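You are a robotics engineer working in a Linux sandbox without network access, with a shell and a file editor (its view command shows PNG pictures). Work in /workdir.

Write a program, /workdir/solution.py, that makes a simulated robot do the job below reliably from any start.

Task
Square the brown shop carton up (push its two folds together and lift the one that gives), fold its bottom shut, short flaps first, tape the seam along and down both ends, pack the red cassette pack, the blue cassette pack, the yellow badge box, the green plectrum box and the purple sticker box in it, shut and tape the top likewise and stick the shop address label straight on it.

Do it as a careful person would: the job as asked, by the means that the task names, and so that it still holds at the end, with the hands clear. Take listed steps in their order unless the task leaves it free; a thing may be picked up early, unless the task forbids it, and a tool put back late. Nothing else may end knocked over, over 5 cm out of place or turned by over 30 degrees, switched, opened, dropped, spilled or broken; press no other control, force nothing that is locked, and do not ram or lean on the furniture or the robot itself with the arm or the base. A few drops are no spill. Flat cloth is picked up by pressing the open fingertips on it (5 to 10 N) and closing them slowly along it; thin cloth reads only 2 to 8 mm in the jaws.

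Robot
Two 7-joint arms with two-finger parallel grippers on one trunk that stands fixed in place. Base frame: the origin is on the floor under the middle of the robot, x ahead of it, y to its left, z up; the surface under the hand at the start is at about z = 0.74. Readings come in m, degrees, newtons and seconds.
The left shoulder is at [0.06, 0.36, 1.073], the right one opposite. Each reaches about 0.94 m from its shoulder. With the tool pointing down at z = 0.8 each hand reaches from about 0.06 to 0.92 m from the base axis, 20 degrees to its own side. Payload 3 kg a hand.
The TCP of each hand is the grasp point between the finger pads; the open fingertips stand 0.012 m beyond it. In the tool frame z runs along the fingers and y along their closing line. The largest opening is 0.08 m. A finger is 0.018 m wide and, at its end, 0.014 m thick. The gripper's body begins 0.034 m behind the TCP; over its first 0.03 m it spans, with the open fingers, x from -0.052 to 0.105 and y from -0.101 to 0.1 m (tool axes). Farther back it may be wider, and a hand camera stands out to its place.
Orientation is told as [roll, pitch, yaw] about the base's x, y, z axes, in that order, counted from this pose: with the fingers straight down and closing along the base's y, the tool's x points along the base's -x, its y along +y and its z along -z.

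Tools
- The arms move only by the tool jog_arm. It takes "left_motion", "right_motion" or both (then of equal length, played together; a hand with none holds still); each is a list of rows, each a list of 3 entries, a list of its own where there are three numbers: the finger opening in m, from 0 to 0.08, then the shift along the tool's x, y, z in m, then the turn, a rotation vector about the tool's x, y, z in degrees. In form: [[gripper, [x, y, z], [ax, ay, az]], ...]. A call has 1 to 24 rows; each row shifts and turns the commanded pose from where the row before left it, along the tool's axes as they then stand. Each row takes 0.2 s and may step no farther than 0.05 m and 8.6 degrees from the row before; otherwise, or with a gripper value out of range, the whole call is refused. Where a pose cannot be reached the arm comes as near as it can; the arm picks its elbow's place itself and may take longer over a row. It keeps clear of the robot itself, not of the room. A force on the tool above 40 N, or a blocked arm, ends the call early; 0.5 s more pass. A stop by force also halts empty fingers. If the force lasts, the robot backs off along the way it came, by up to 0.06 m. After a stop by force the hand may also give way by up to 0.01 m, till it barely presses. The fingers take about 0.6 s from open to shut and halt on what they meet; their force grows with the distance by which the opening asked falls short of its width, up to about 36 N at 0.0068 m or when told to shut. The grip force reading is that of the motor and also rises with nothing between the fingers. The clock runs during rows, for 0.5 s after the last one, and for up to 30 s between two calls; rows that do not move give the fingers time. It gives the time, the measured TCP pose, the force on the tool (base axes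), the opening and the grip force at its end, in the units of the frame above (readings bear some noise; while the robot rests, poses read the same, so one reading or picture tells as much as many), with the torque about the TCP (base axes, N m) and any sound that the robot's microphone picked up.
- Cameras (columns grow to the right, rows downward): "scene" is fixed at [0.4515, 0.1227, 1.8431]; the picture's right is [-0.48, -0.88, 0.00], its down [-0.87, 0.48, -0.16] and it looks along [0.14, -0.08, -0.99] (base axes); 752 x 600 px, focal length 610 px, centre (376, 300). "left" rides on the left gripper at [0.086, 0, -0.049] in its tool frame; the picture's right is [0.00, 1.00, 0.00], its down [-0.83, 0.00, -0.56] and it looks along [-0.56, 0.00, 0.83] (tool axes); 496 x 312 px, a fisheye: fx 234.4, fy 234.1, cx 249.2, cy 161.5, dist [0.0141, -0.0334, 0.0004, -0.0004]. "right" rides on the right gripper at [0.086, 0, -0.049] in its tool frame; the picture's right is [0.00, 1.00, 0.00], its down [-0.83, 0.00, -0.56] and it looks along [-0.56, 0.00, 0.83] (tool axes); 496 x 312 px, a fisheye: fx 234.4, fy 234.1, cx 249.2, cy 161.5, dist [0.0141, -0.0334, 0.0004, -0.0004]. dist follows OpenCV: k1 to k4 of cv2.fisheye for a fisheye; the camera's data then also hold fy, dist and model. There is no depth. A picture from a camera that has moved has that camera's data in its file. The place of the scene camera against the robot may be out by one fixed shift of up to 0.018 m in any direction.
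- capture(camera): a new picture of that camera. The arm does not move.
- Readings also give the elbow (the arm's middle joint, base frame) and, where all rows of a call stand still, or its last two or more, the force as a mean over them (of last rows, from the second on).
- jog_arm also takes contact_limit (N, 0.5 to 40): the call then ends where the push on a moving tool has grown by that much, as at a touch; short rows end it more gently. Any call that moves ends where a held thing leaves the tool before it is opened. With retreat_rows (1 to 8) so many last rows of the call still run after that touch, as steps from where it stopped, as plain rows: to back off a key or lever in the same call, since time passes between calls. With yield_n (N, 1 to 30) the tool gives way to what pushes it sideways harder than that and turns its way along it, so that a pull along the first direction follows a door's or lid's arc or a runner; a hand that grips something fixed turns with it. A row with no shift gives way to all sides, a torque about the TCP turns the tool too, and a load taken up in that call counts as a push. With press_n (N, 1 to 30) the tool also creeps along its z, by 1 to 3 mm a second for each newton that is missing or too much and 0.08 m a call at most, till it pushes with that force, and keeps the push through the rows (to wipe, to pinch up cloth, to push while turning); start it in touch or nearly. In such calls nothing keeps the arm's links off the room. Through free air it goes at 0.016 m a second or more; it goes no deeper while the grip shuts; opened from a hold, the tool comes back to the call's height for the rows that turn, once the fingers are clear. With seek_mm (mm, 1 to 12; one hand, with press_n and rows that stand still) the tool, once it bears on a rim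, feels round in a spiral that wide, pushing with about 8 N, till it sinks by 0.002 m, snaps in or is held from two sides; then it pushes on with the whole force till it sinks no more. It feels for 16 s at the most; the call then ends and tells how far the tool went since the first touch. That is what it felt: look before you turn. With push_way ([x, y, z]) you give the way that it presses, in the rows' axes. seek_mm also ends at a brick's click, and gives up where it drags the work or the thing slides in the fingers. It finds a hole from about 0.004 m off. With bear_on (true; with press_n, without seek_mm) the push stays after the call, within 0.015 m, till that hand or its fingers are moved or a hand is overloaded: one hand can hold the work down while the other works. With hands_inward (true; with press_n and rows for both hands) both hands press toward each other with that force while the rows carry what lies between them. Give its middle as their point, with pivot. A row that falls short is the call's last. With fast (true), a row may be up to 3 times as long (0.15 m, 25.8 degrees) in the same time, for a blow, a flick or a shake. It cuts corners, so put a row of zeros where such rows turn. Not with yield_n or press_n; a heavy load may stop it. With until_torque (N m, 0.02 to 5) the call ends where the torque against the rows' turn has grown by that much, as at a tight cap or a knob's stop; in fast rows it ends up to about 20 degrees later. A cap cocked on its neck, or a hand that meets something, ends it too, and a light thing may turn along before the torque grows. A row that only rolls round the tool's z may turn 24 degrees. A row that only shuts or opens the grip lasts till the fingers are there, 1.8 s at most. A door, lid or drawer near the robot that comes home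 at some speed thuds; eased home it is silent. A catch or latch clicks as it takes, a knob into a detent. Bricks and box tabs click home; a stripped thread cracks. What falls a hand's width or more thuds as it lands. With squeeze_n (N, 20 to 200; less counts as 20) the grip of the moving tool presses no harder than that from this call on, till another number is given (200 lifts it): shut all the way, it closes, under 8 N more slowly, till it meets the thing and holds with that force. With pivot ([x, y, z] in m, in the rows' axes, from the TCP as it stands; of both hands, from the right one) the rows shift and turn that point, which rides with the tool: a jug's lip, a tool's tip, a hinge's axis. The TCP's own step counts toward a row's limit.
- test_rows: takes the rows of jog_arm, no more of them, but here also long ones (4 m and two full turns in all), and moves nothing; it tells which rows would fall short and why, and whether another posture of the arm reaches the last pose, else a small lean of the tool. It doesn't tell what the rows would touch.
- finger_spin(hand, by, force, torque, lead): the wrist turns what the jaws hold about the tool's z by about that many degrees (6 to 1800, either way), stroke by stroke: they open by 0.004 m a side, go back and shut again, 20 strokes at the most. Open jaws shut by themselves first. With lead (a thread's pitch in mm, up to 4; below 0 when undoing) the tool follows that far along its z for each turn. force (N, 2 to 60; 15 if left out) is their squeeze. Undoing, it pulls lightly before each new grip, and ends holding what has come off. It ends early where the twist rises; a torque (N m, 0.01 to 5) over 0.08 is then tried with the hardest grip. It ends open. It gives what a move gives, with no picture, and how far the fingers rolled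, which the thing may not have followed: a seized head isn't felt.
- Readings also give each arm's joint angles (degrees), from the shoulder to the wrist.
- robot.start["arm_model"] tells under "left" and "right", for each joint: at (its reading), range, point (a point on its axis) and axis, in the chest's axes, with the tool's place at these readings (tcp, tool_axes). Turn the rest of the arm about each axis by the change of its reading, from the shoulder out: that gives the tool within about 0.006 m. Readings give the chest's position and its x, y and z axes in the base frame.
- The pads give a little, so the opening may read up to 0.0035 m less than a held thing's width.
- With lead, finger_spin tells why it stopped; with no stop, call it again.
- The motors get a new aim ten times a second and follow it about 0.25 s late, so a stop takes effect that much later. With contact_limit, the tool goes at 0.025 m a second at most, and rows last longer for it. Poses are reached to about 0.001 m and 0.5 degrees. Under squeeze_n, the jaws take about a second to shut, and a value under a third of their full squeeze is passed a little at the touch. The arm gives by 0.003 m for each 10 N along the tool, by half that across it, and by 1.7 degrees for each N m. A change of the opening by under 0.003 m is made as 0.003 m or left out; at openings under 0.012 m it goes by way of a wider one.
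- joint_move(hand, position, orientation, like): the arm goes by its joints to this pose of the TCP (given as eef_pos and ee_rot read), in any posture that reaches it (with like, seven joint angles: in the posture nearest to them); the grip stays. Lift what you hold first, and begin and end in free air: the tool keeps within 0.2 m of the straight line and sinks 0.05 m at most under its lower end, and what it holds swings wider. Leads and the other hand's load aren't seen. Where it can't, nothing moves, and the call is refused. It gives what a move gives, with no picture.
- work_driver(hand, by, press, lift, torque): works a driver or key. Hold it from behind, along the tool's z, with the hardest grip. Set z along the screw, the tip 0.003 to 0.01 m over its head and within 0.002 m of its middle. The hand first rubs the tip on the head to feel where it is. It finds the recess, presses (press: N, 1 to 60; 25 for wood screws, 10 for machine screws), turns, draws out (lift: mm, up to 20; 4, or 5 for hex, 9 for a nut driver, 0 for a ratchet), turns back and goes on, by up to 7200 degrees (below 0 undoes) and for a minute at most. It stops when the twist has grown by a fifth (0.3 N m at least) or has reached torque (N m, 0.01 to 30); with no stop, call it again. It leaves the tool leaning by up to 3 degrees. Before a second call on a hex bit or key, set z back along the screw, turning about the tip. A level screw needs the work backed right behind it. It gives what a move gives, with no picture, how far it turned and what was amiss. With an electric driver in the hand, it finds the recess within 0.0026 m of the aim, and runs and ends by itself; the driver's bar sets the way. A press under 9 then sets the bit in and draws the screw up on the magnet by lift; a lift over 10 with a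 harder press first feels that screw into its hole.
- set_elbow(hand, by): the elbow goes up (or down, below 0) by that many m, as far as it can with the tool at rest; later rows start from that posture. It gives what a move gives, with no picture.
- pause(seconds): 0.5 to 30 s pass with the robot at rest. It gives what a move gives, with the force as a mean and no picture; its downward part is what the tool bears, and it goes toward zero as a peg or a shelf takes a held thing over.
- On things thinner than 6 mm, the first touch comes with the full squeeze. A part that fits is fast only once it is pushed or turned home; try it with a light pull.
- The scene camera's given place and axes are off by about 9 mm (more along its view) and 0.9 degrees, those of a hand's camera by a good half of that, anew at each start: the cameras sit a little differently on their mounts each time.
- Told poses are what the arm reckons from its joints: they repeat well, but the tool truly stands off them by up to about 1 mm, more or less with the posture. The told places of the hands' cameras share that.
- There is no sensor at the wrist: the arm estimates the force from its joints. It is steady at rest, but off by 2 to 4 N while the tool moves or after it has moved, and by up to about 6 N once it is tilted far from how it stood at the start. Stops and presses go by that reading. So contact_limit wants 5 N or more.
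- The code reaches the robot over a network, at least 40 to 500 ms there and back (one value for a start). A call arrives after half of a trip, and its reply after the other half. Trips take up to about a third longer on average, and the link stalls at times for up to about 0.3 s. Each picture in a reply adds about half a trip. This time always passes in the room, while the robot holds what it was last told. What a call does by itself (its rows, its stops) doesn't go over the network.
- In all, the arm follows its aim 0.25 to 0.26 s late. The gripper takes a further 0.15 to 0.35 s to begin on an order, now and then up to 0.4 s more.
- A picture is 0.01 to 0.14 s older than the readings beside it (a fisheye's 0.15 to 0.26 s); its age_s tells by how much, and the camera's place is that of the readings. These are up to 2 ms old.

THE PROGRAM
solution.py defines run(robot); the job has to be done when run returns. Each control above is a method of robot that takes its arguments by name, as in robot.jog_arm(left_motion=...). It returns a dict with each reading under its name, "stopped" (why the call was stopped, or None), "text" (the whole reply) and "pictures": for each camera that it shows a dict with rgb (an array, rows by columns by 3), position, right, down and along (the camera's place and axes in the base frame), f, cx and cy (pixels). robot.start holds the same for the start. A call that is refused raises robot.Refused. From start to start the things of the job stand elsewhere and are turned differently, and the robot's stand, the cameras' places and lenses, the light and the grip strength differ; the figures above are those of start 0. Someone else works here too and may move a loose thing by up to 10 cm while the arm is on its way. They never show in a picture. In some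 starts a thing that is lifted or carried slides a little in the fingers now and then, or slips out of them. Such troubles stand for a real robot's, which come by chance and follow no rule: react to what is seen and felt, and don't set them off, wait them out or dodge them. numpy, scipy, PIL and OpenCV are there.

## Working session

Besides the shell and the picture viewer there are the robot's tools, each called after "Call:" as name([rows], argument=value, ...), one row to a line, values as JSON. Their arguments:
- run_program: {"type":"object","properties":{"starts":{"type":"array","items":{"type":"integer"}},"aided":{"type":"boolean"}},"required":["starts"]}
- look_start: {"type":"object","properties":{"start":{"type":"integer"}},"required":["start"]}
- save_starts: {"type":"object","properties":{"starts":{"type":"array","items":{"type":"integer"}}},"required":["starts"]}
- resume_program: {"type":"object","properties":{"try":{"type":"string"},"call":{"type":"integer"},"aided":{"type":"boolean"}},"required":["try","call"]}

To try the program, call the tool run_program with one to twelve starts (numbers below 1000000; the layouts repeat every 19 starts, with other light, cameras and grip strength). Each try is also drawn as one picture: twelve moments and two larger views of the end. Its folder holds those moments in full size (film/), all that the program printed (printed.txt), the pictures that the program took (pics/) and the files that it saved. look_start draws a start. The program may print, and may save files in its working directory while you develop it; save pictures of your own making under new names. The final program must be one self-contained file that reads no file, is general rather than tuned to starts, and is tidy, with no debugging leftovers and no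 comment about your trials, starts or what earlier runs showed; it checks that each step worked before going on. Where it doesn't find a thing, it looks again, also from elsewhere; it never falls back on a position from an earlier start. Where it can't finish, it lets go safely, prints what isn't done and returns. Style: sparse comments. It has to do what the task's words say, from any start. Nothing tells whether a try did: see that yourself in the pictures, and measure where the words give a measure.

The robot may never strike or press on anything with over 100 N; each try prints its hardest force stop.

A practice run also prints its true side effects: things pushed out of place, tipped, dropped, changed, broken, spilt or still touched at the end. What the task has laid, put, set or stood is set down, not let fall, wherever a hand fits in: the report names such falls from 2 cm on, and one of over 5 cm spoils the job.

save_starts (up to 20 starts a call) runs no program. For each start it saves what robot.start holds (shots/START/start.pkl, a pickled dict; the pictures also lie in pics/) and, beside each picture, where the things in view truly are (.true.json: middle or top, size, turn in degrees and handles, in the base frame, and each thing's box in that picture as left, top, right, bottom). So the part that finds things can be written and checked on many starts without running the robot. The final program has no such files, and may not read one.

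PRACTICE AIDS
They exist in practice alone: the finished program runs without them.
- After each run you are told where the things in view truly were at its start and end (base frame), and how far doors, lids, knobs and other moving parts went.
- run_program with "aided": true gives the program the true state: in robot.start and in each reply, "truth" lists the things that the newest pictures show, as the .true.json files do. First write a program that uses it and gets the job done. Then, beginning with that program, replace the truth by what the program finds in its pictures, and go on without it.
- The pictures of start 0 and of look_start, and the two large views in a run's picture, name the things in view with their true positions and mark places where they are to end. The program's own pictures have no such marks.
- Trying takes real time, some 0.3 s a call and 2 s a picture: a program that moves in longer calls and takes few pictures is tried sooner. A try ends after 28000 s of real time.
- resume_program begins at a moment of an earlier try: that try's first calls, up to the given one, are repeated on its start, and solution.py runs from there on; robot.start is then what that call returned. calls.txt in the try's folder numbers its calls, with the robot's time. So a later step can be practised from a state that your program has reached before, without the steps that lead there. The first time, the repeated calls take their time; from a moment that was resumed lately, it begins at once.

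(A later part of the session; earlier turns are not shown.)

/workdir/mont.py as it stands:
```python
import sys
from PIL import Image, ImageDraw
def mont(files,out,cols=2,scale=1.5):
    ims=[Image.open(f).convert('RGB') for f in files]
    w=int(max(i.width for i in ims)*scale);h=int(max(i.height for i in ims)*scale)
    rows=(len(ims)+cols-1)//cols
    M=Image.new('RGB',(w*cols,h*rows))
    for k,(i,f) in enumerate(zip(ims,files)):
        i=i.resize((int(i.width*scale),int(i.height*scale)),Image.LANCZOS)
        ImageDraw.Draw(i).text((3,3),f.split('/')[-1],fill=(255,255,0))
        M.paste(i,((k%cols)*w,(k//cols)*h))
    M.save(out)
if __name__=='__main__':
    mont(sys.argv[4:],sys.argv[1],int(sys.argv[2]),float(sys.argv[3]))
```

View /workdir/v/a.png

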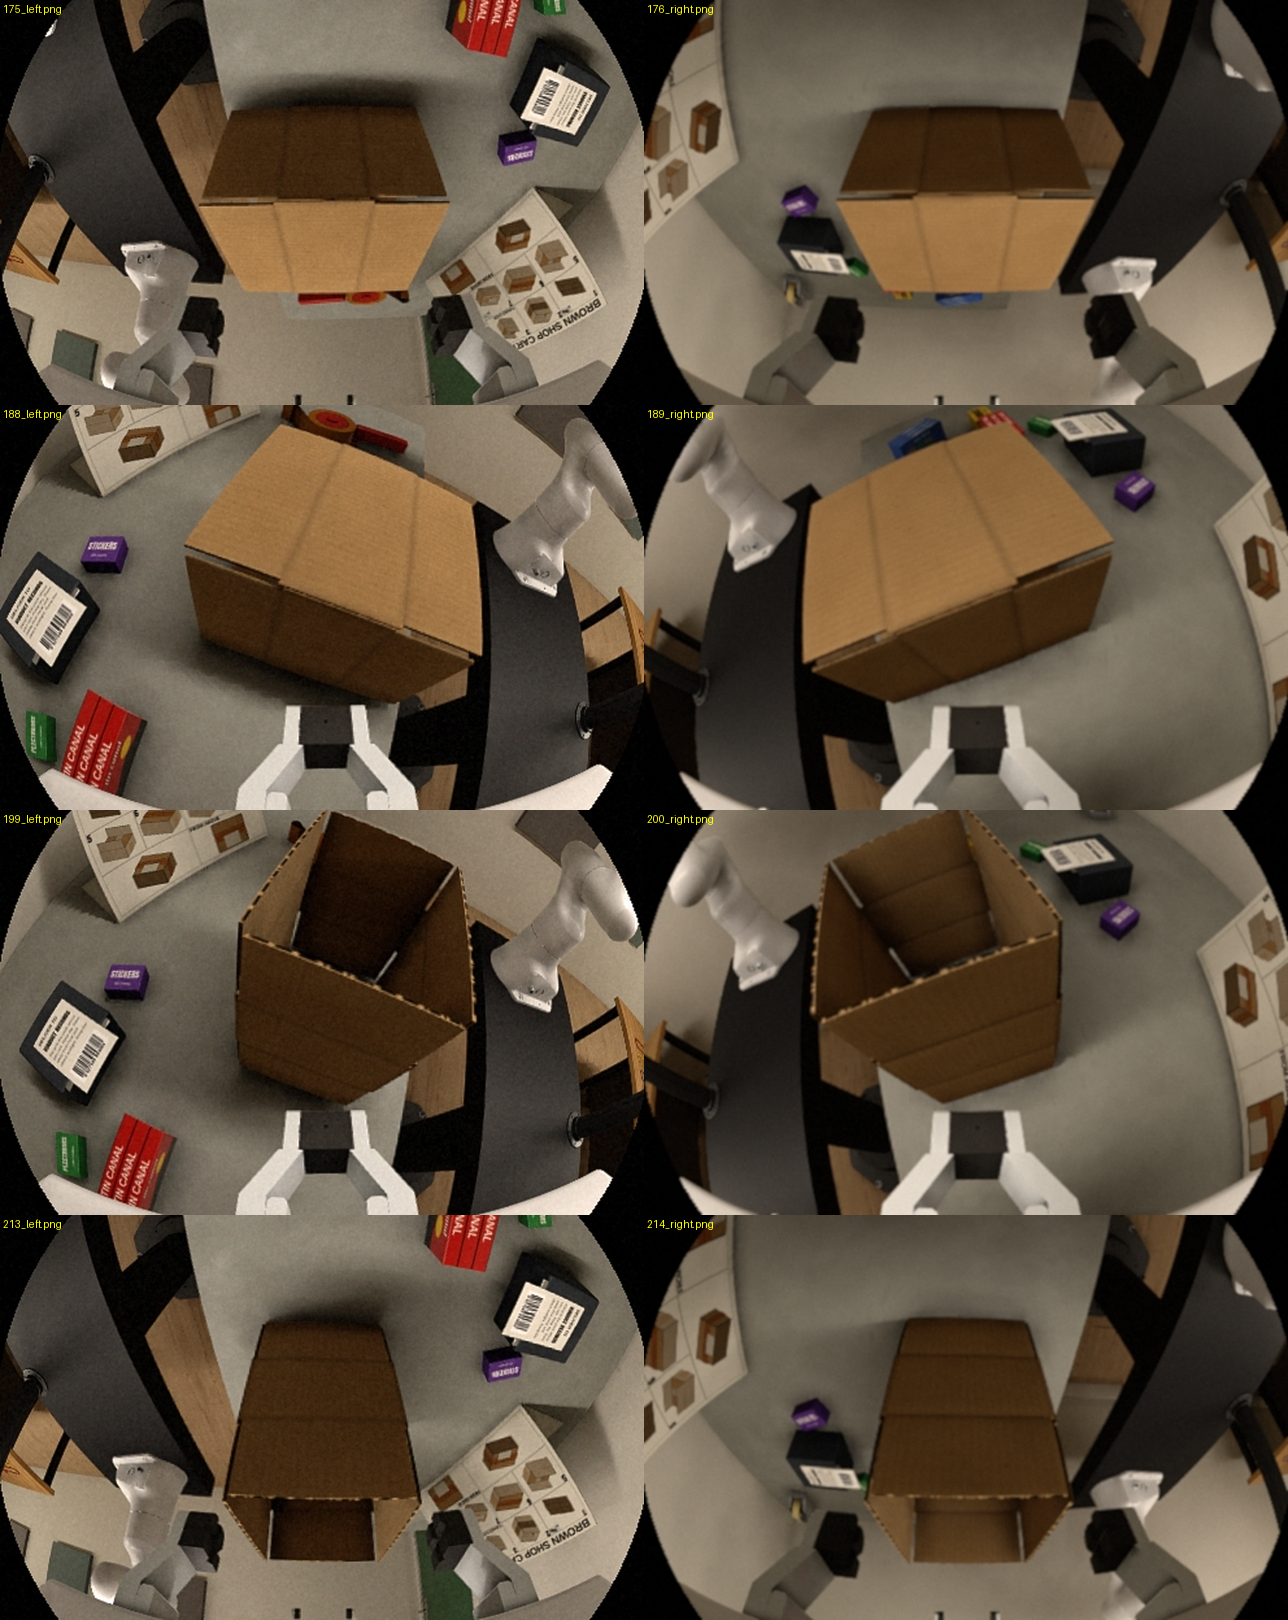

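```bash
cd /workdir && P=runs/116_start38/pics; python3 mont.py v/a.png 2 1.1 $P/250_left.png $P/251_right.png $P/302_left.png $P/303_right.png runs/116_start38/film/05_338s.png; cat src/g_items.py | sed -n 1,400p
```

```text
from f_poses import *
# ---------------------------------------------------------------- handling the items

SOFT_GRIP, FULL_GRIP = 20, 200


@dataclass
class Grasp:
    """How a hand takes an item: the camera's bearing from the item's length, and the hand's lean."""
    hand: str
    side: int
    roll: float
    pitch: float
    offset: float

    @property
    def fits_carton(self):
        return self.side % 180 == 0 and self.roll == 0 and abs(self.pitch) < 12 and self.offset >= 0

    def width(self, item):
        return item.size[1 if self.side % 180 == 0 else 0]

    def pose(self, item):
        camera = heading(item.pose[2] + self.side)
        R = aim(-Z, camera)
        tall = item.size[2] > 0.045
        point = item.foot + (item.size[2] - (0.01 if tall else 0.002)) * Z
        if self.side % 180 == 0 and item.size[0] < 0.09:
            point += self.offset * item.size[0] * camera
        opening = min(0.08, self.width(item) + 0.016)
        return point, turn(R[:, 0], self.roll) @ turn(R[:, 1], self.pitch) @ R, opening


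def backed(pose, by):
    return (pose[0] - by * pose[1][:, 2], *pose[1:])


class Handler(World):
    """Picks items up and sets them down."""

    def __init__(self, robot):
        super().__init__(robot)
        self.held = None
        self.place = self.keep_free = None

    def can_reach(self, hand, pose, obstacles, room=0.004, ease=0.4):
        """Whether the hand gets to a pose, coming along its fingers."""
        way = [backed(pose, by) for by in (0.09, 0.03, 0)]
        if gap(np.concatenate([hand_shape(*p) for p in way]), obstacles) < room:
            return False
        return self.rig.arms[hand].posture(way, "down", obstacles)[1] > ease

    def grasps(self, item, obstacles):
        """The ways to take an item, best first."""
        near = "left" if item.pose[1] > -0.03 else "right"

        def cost(g):
            camera_away = heading(item.pose[2] + g.side) @ (X + SIDE[g.hand] * -Y)
            return 6 * (not g.fits_carton) + 2 * (g.hand != near) + (g.roll ** 2 + g.pitch ** 2) / 150 + camera_away / 4

        options = itertools.product(HANDS, (0, 180, 90, 270), (0, -9, 9, -18, 18), (0, -9, 9, -20, 20), (0.29, -0.1))
        for grasp in sorted((Grasp(*option) for option in options), key=cost):
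            if grasp.width(item) < 0.072 and self.can_reach(grasp.hand, grasp.pose(item), obstacles):
                yield grasp

    def packing_obstacles(self, colour):
        """What will stand around an item once its turn to be packed comes."""
        earlier = list(ITEMS)[:list(ITEMS).index(colour) + 1]
        return np.concatenate([self.obstacles("carton", *earlier), open_carton(self.place).boxes()])

    def ready_to_pack(self, colour, item):
        """Whether the item can be taken straight into the open carton."""
        obstacles = self.packing_obstacles(colour)
        grasps = (Grasp(hand, side, 0, pitch, 0.29) for pitch in (0, 9, -9) for hand in HANDS for side in (0, 180))
        return any(self.can_reach(grasp.hand, grasp.pose(item), obstacles, 0.007) for grasp in grasps)

    def loosest(self, colour):
        """The item itself if the fingers get around it, or else its nearest neighbour that they do."""
        shape = self.items[colour].boxes()
        order = sorted(self.items, key=lambda c: gap(self.items[c].boxes(), shape))
        return next((c for c in order if next(self.grasps(self.items[c], self.obstacles(c)), None)), colour)

    def refind(self, colour, views=()):
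        item = views and self.find_item(colour, views)
        self.items[colour] = item or self.search(lambda v: self.find_item(colour, v))
        return self.items[colour]

    def reach_for(self, colour, grasp):
        """Goes down around an item, looking on the way; tells whether it is between the fingers."""
        rig, hand, item = self.rig, grasp.hand, self.items[colour]
        self.home(OTHER[hand])
        self.travel(hand, (*backed(grasp.pose(item), 0.09)[:2], 0.08), "down", then=[grasp.pose(item)])
        above = rig.told[hand][0]
        seen = self.refind(colour, [self.view(hand)])
        seen.pose[2] = item.pose[2] + wrap(seen.pose[2] - item.pose[2], 180)
        if norm(rig.told[hand][0] - above) > 0.001:
            return False
        if norm((seen.pose - item.pose) / (0.008, 0.008, 8)) > 1 or not np.allclose(seen.size, item.size):
            return False
        pose = grasp.pose(seen)
        rig.move(hand, backed(pose, 0.05), step=0.014, dwell=2)
        met = rig.move(hand, pose, step=0.01, contact_limit=10)
        if not met and not misplaced(self.view(hand), seen.boxes(), colour):
            return True
        rig.move(hand, backed(pose, 0.09), step=0.012, dwell=2)
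        self.refind(colour, [self.view(hand)])
        return False

    def pick(self, colour):
        rig = self.rig
        for _ in range(5):
            grasp = next(self.grasps(self.items[colour], self.obstacles(colour)), None)
            if grasp is None:
                self.refind(colour)
            elif self.reach_for(colour, grasp):
                break
        else:
            raise Setback(f"the fingers do not get around the {ITEMS[colour][0]}")
        hand, (p, R) = grasp.hand, rig.told[grasp.hand]
        rig.fingers(hand, 0.0, squeeze_n=SOFT_GRIP)
        self.held = colour, grasp
        self.take(hand, colour, placed(self.items[colour].boxes(), -R.T @ p, R.T))
        self.check_hold()
        rig.shift(hand, 0.015 * Z, step=0.005, dwell=2)
        self.check_hold()
        rig.shift(hand, 0.065 * Z, step=0.015)
        self.check_hold()
        return grasp

    def check_hold(self):
        colour, grasp = self.held
        if abs(self.rig.width(grasp.hand) - grasp.width(self.items[colour])) > 0.007:
            raise Setback(f"the {ITEMS[colour][0]} is not in the fingers")

    def carry(self, pose, then):
        self.travel(self.held[1].hand, pose[:2], "down", then=[then])
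        self.check_hold()

    def let_go(self, clear):
        colour, grasp = self.held
        rig, hand = self.rig, grasp.hand
        rig.fingers(hand, min(0.08, grasp.width(self.items[colour]) + clear))
        self.held = None
        self.leave(hand)
        rig.move(hand, backed(rig.told[hand], 0.04), step=0.012)

    def parking_spot(self, avoid=NOTHING):
        """A free place for the held item, if possible one from which it can be taken for packing."""
        colour, grasp = self.held
        item, obstacles = self.items[colour], self.obstacles(colour)
        bare = self.bare | (np.linalg.norm(GRID - item.foot, axis=2) < 0.6 * item.size[0] + 0.035)
        free = cv2.distanceTransform(bare.astype(np.uint8), cv2.DIST_L2, 3) * 0.01
        cells = GRID[::2, ::2][(free > 0.6 * item.size[0] + 0.01)[::2, ::2]]
        cells = cells[(cells[:, 0] < 0.8) & (cells[:, 0] > self.edge + 0.04) & (cells[:, 1] * SIDE[grasp.hand] < 0.3)]
        cells = cells[np.argsort(np.linalg.norm(cells - item.foot, axis=1))]
        keep_free = np.concatenate([self.keep_free, avoid])
        hand_room = min(0.008, gap(hand_shape(*grasp.pose(item)), obstacles[:1]) - 0.001)
        for (room, choosy), cell in itertools.product(((0.035, True), (0.015, True), (0.015, False)), cells):
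            for yaw in (0, 90):
                spot = replace(item, pose=np.r_[cell[:2], item.pose[2] + wrap(yaw - item.pose[2], 180)])
                shape = spot.boxes()
                if gap(shape, obstacles[1:]) < room or gap(shape, keep_free) < room / 2:
                    continue
                if self.can_reach(grasp.hand, grasp.pose(spot), obstacles, hand_room, 0.8 if choosy else 0.5):
                    if not choosy or self.ready_to_pack(colour, spot):
                        return spot
        raise Setback("there is no free place on the table")

    def set_down(self, spot):
        colour, grasp = self.held
        pose = grasp.pose(spot)[:2]
        self.carry(lifted(pose, 0.08), pose)
        self.rig.move(grasp.hand, lifted(pose, 0.025), step=0.014)
        self.rig.move(grasp.hand, lifted(pose, -0.001), step=0.006, contact_limit=8)
        self.let_go(0.016)
        self.items[colour] = spot
        self.rig.move(grasp.hand, (*backed(pose, 0.1), 0.08), dwell=2)
        self.refind(colour, [self.view(grasp.hand)])

    def make_way(self, colour):
        """Sets an item aside, or first the neighbour that keeps the fingers from it."""
        first = self.loosest(colour)
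        self.pick(first)
        self.set_down(self.parking_spot(NOTHING if first == colour else grown(self.items[colour].boxes(), 0.09)))

    def withdraw(self, hand):
        """Backs a hand off and up, gently, into free air."""
        rig = self.rig
        for _ in range(4):
            rig.told[hand] = rig.pose(hand)
            shape = np.concatenate([hand_shape(*rig.told[hand], rig.width(hand)), placed(rig.load[hand], *rig.told[hand])])
            if gap(shape, self.obstacles()) > 0.06:
                return
            try:
                if not len(rig.load[hand]):
                    rig.move(hand, backed(rig.told[hand], 0.025), step=0.01, contact_limit=15)
                rig.shift(hand, 0.06 * Z, step=0.01, contact_limit=15)
            except Setback as setback:
                print(f"while backing off: {setback}")

    def drop_task(self):
        """After a setback: sets a held item down, or looks for it if it is gone."""
        if not self.held:
            return
        colour, grasp = self.held
        try:
            self.check_hold()
        except Setback:
            self.rig.fingers(grasp.hand, min(0.08, self.rig.width(grasp.hand) + 0.012))
            self.held = None
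            self.leave(grasp.hand)
            self.withdraw(grasp.hand)
            self.rig.fingers(grasp.hand, 0.08)
            self.refind(colour, [self.view(grasp.hand)])
            return
        self.rig.told[grasp.hand] = self.rig.pose(grasp.hand)
        self.rig.shift(grasp.hand, 0.1 * Z, step=0.01)
        self.set_down(self.parking_spot())
```

View /workdir/v/a.png

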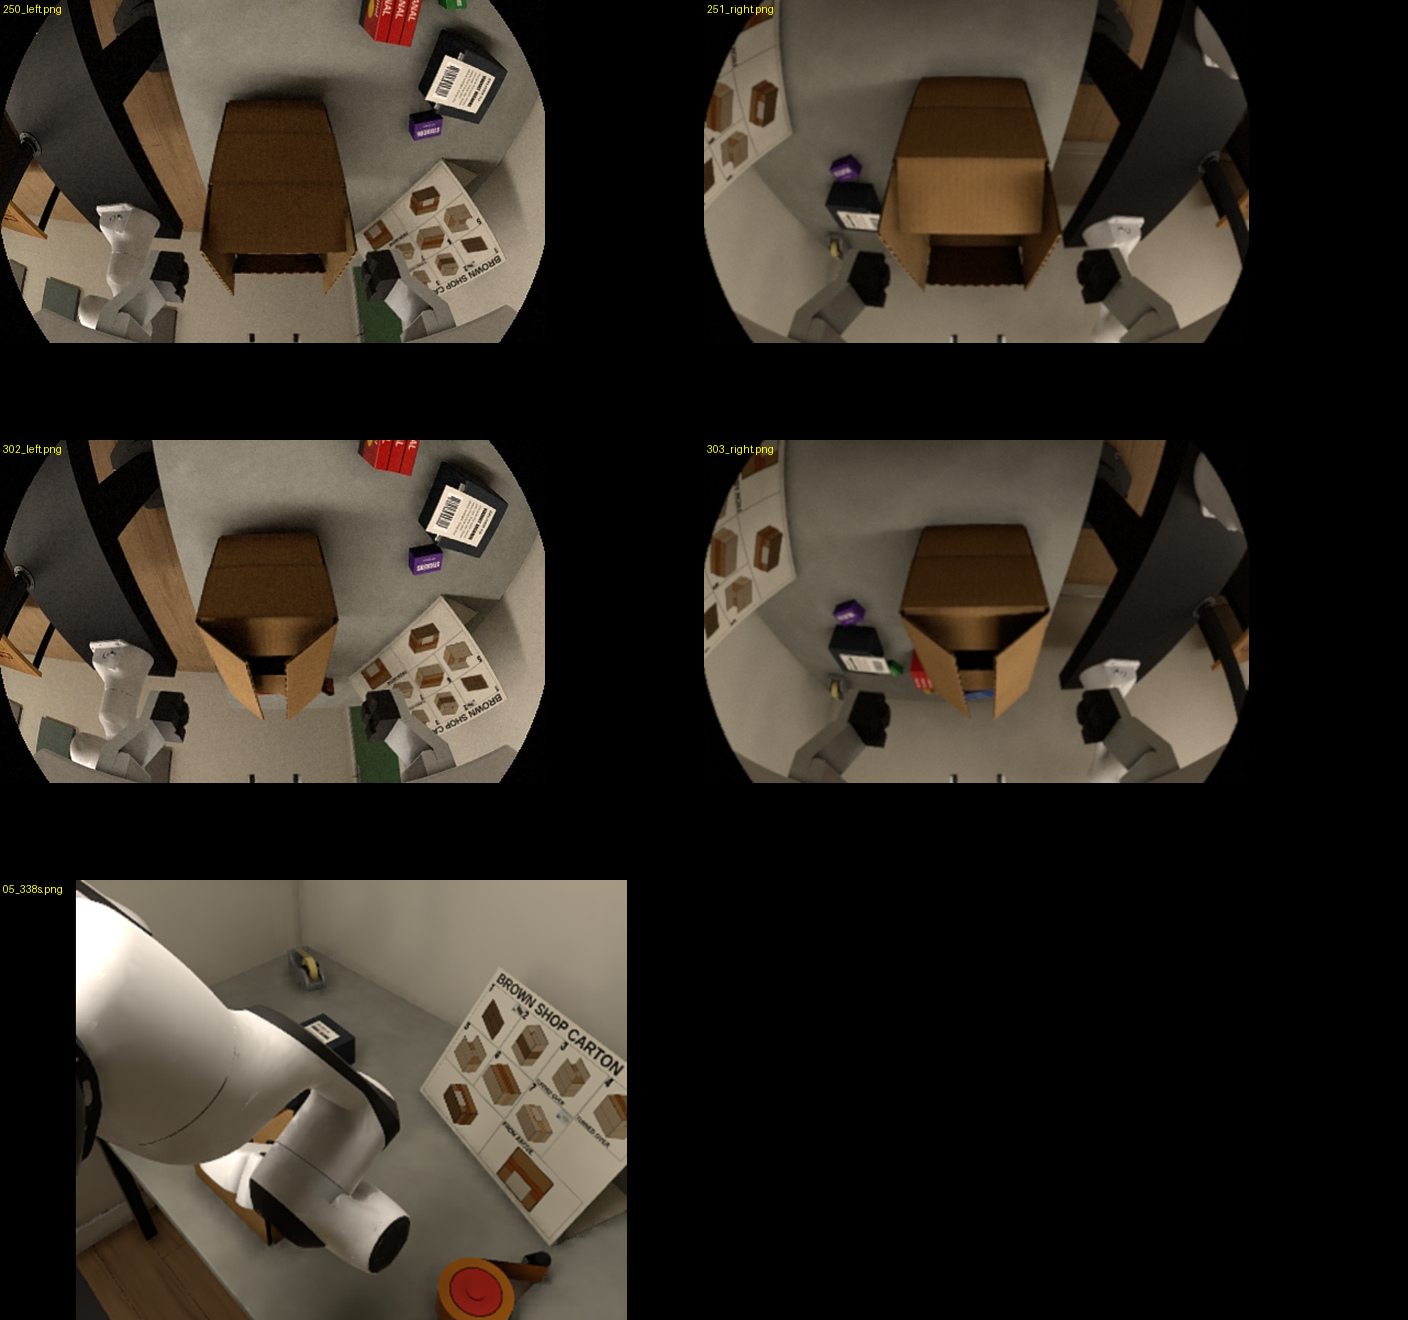

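```bash
cd /workdir && P=runs/116_start43/pics; python3 mont.py v/a.png 2 1.3 $P/303_left.png $P/304_right.png $P/331_left.png $P/332_right.png $P/342_left.png $P/343_right.png; sed -n 215,262p runs/116_start43/calls.txt | tr '\n' ';'
```

```text
215 383.8 s pause;216 383.9 s capture;217 386.0 s joint_move;218 388.0 s jog_arm;219 391.1 s jog_arm;220 393.7 s jog_arm;221 395.7 s jog_arm;222 399.1 s jog_arm;223 402.4 s jog_arm;224 403.4 s jog_arm;225 406.2 s jog_arm;226 408.2 s jog_arm;227 410.7 s jog_arm;228 412.1 s joint_move;229 413.6 s joint_move;230 418.2 s jog_arm;231 422.6 s jog_arm;232 425.8 s jog_arm;233 430.3 s jog_arm;234 432.1 s jog_arm;235 435.9 s jog_arm;236 437.5 s jog_arm;237 439.7 s jog_arm;238 444.3 s jog_arm;239 447.7 s jog_arm;240 450.7 s jog_arm;241 452.6 s joint_move;242 454.5 s joint_move;243 456.2 s joint_move;244 457.8 s joint_move;245 459.4 s joint_move;246 461.2 s joint_move;247 462.6 s joint_move;248 463.8 s jog_arm;249 465.4 s jog_arm;250 468.1 s jog_arm;251 469.3 s jog_arm;252 470.9 s jog_arm;253 473.1 s jog_arm;254 474.9 s joint_move;255 477.0 s jog_arm;256 478.8 s joint_move;257 480.7 s joint_move;258 481.8 s pause;259 481.9 s capture;260 482.1 s capture;261 483.2 s jog_arm;262 484.1 s jog_arm;
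```

View /workdir/v/a.png

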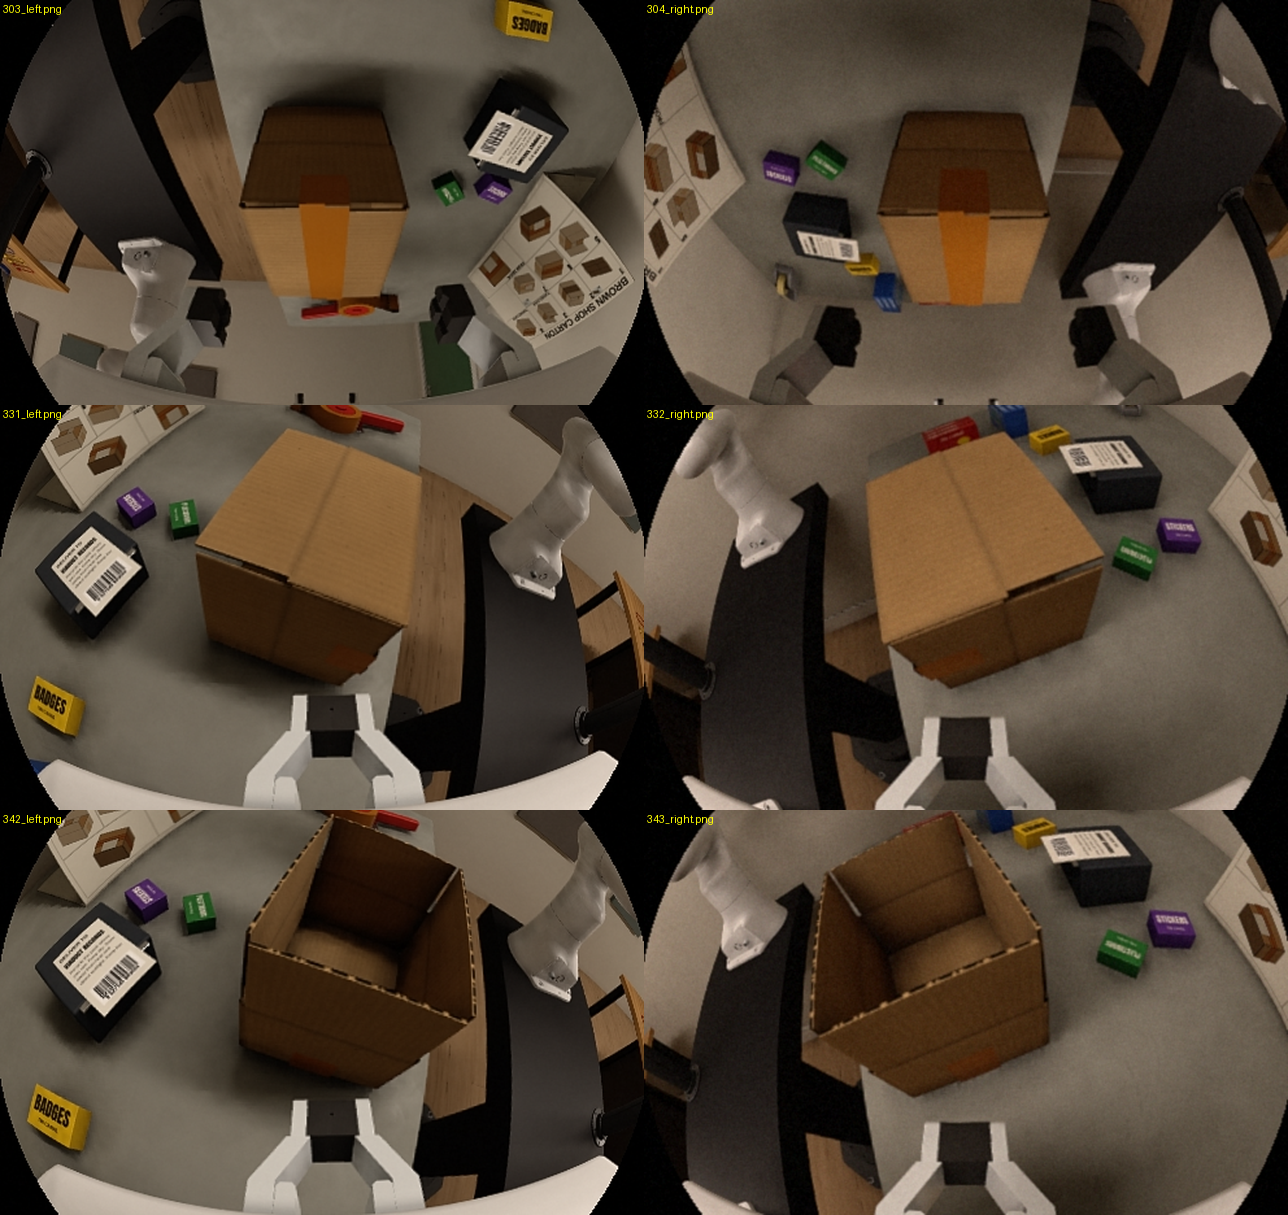

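```bash
cd /workdir && awk '$2>990 && $2<1130' runs/116_start43/calls.txt | awk 'BEGIN{p=0}{printf "%s:%.1f:%s ", $1,$2-p,substr($4,1,4); p=$2} END{print ""}'; echo;  awk '$2>380 && $2<470' runs/116_start43/calls.txt | awk 'BEGIN{p=0}{printf "%s:%.1f:%s ", $1,$2-p,substr($4,1,4); p=$2} END{print ""}'; python3 mont.py v/a.png 2 1.2 runs/116_start43/film/06_430s.png runs/116_start43/film/10_1076s.png
```

```text
535:990.8:jog_ 536:1.6:jog_ 537:1.5:join 538:2.6:jog_ 539:2.0:join 540:2.1:join 541:1.9:join 542:2.0:join 543:1.1:paus 544:0.1:capt 545:0.2:capt 546:2.6:join 547:1.1:paus 548:0.1:capt 549:2.6:jog_ 550:2.6:jog_ 551:3.2:jog_ 552:1.6:jog_ 553:1.2:jog_ 554:2.6:join 555:1.6:join 556:1.4:join 557:1.6:join 558:1.7:join 559:1.8:join 560:0.9:jog_ 561:1.1:paus 562:0.2:capt 563:2.4:join 564:2.0:jog_ 565:4.0:jog_ 566:2.7:jog_ 567:2.0:jog_ 568:3.4:jog_ 569:3.2:jog_ 570:2.9:jog_ 571:2.0:jog_ 572:2.6:jog_ 573:1.6:join 574:1.4:join 575:4.5:jog_ 576:4.4:jog_ 577:3.2:jog_ 578:4.5:jog_ 579:1.8:jog_ 580:3.8:jog_ 581:1.6:jog_ 582:1.0:jog_ 583:3.0:jog_ 584:2.9:jog_ 585:2.0:jog_ 586:1.8:jog_ 587:1.3:jog_ 588:0.8:jog_ 589:4.2:jog_ 590:3.0:jog_ 591:2.0:join 592:1.8:join 593:2.2:jog_ 594:1.9:join 595:1.6:join 596:1.4:join 597:1.4:join 598:1.4:join 599:1.7:join 600:1.6:join 601:1.2:jog_ 602:2.2:jog_ 

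212:380.1:join 213:1.7:join 214:0.9:jog_ 215:1.1:paus 216:0.1:capt 217:2.1:join 218:2.0:jog_ 219:3.1:jog_ 220:2.6:jog_ 221:2.0:jog_ 222:3.4:jog_ 223:3.3:jog_ 224:1.0:jog_ 225:2.8:jog_ 226:2.0:jog_ 227:2.5:jog_ 228:1.4:join 229:1.5:join 230:4.6:jog_ 231:4.4:jog_ 232:3.2:jog_ 233:4.5:jog_ 234:1.8:jog_ 235:3.8:jog_ 236:1.6:jog_ 237:2.2:jog_ 238:4.6:jog_ 239:3.4:jog_ 240:3.0:jog_ 241:1.9:join 242:1.9:join 243:1.7:join 244:1.6:join 245:1.6:join 246:1.8:join 247:1.4:join 248:1.2:jog_ 249:1.6:jog_ 250:2.7:jog_ 251:1.2:jog_ 
```

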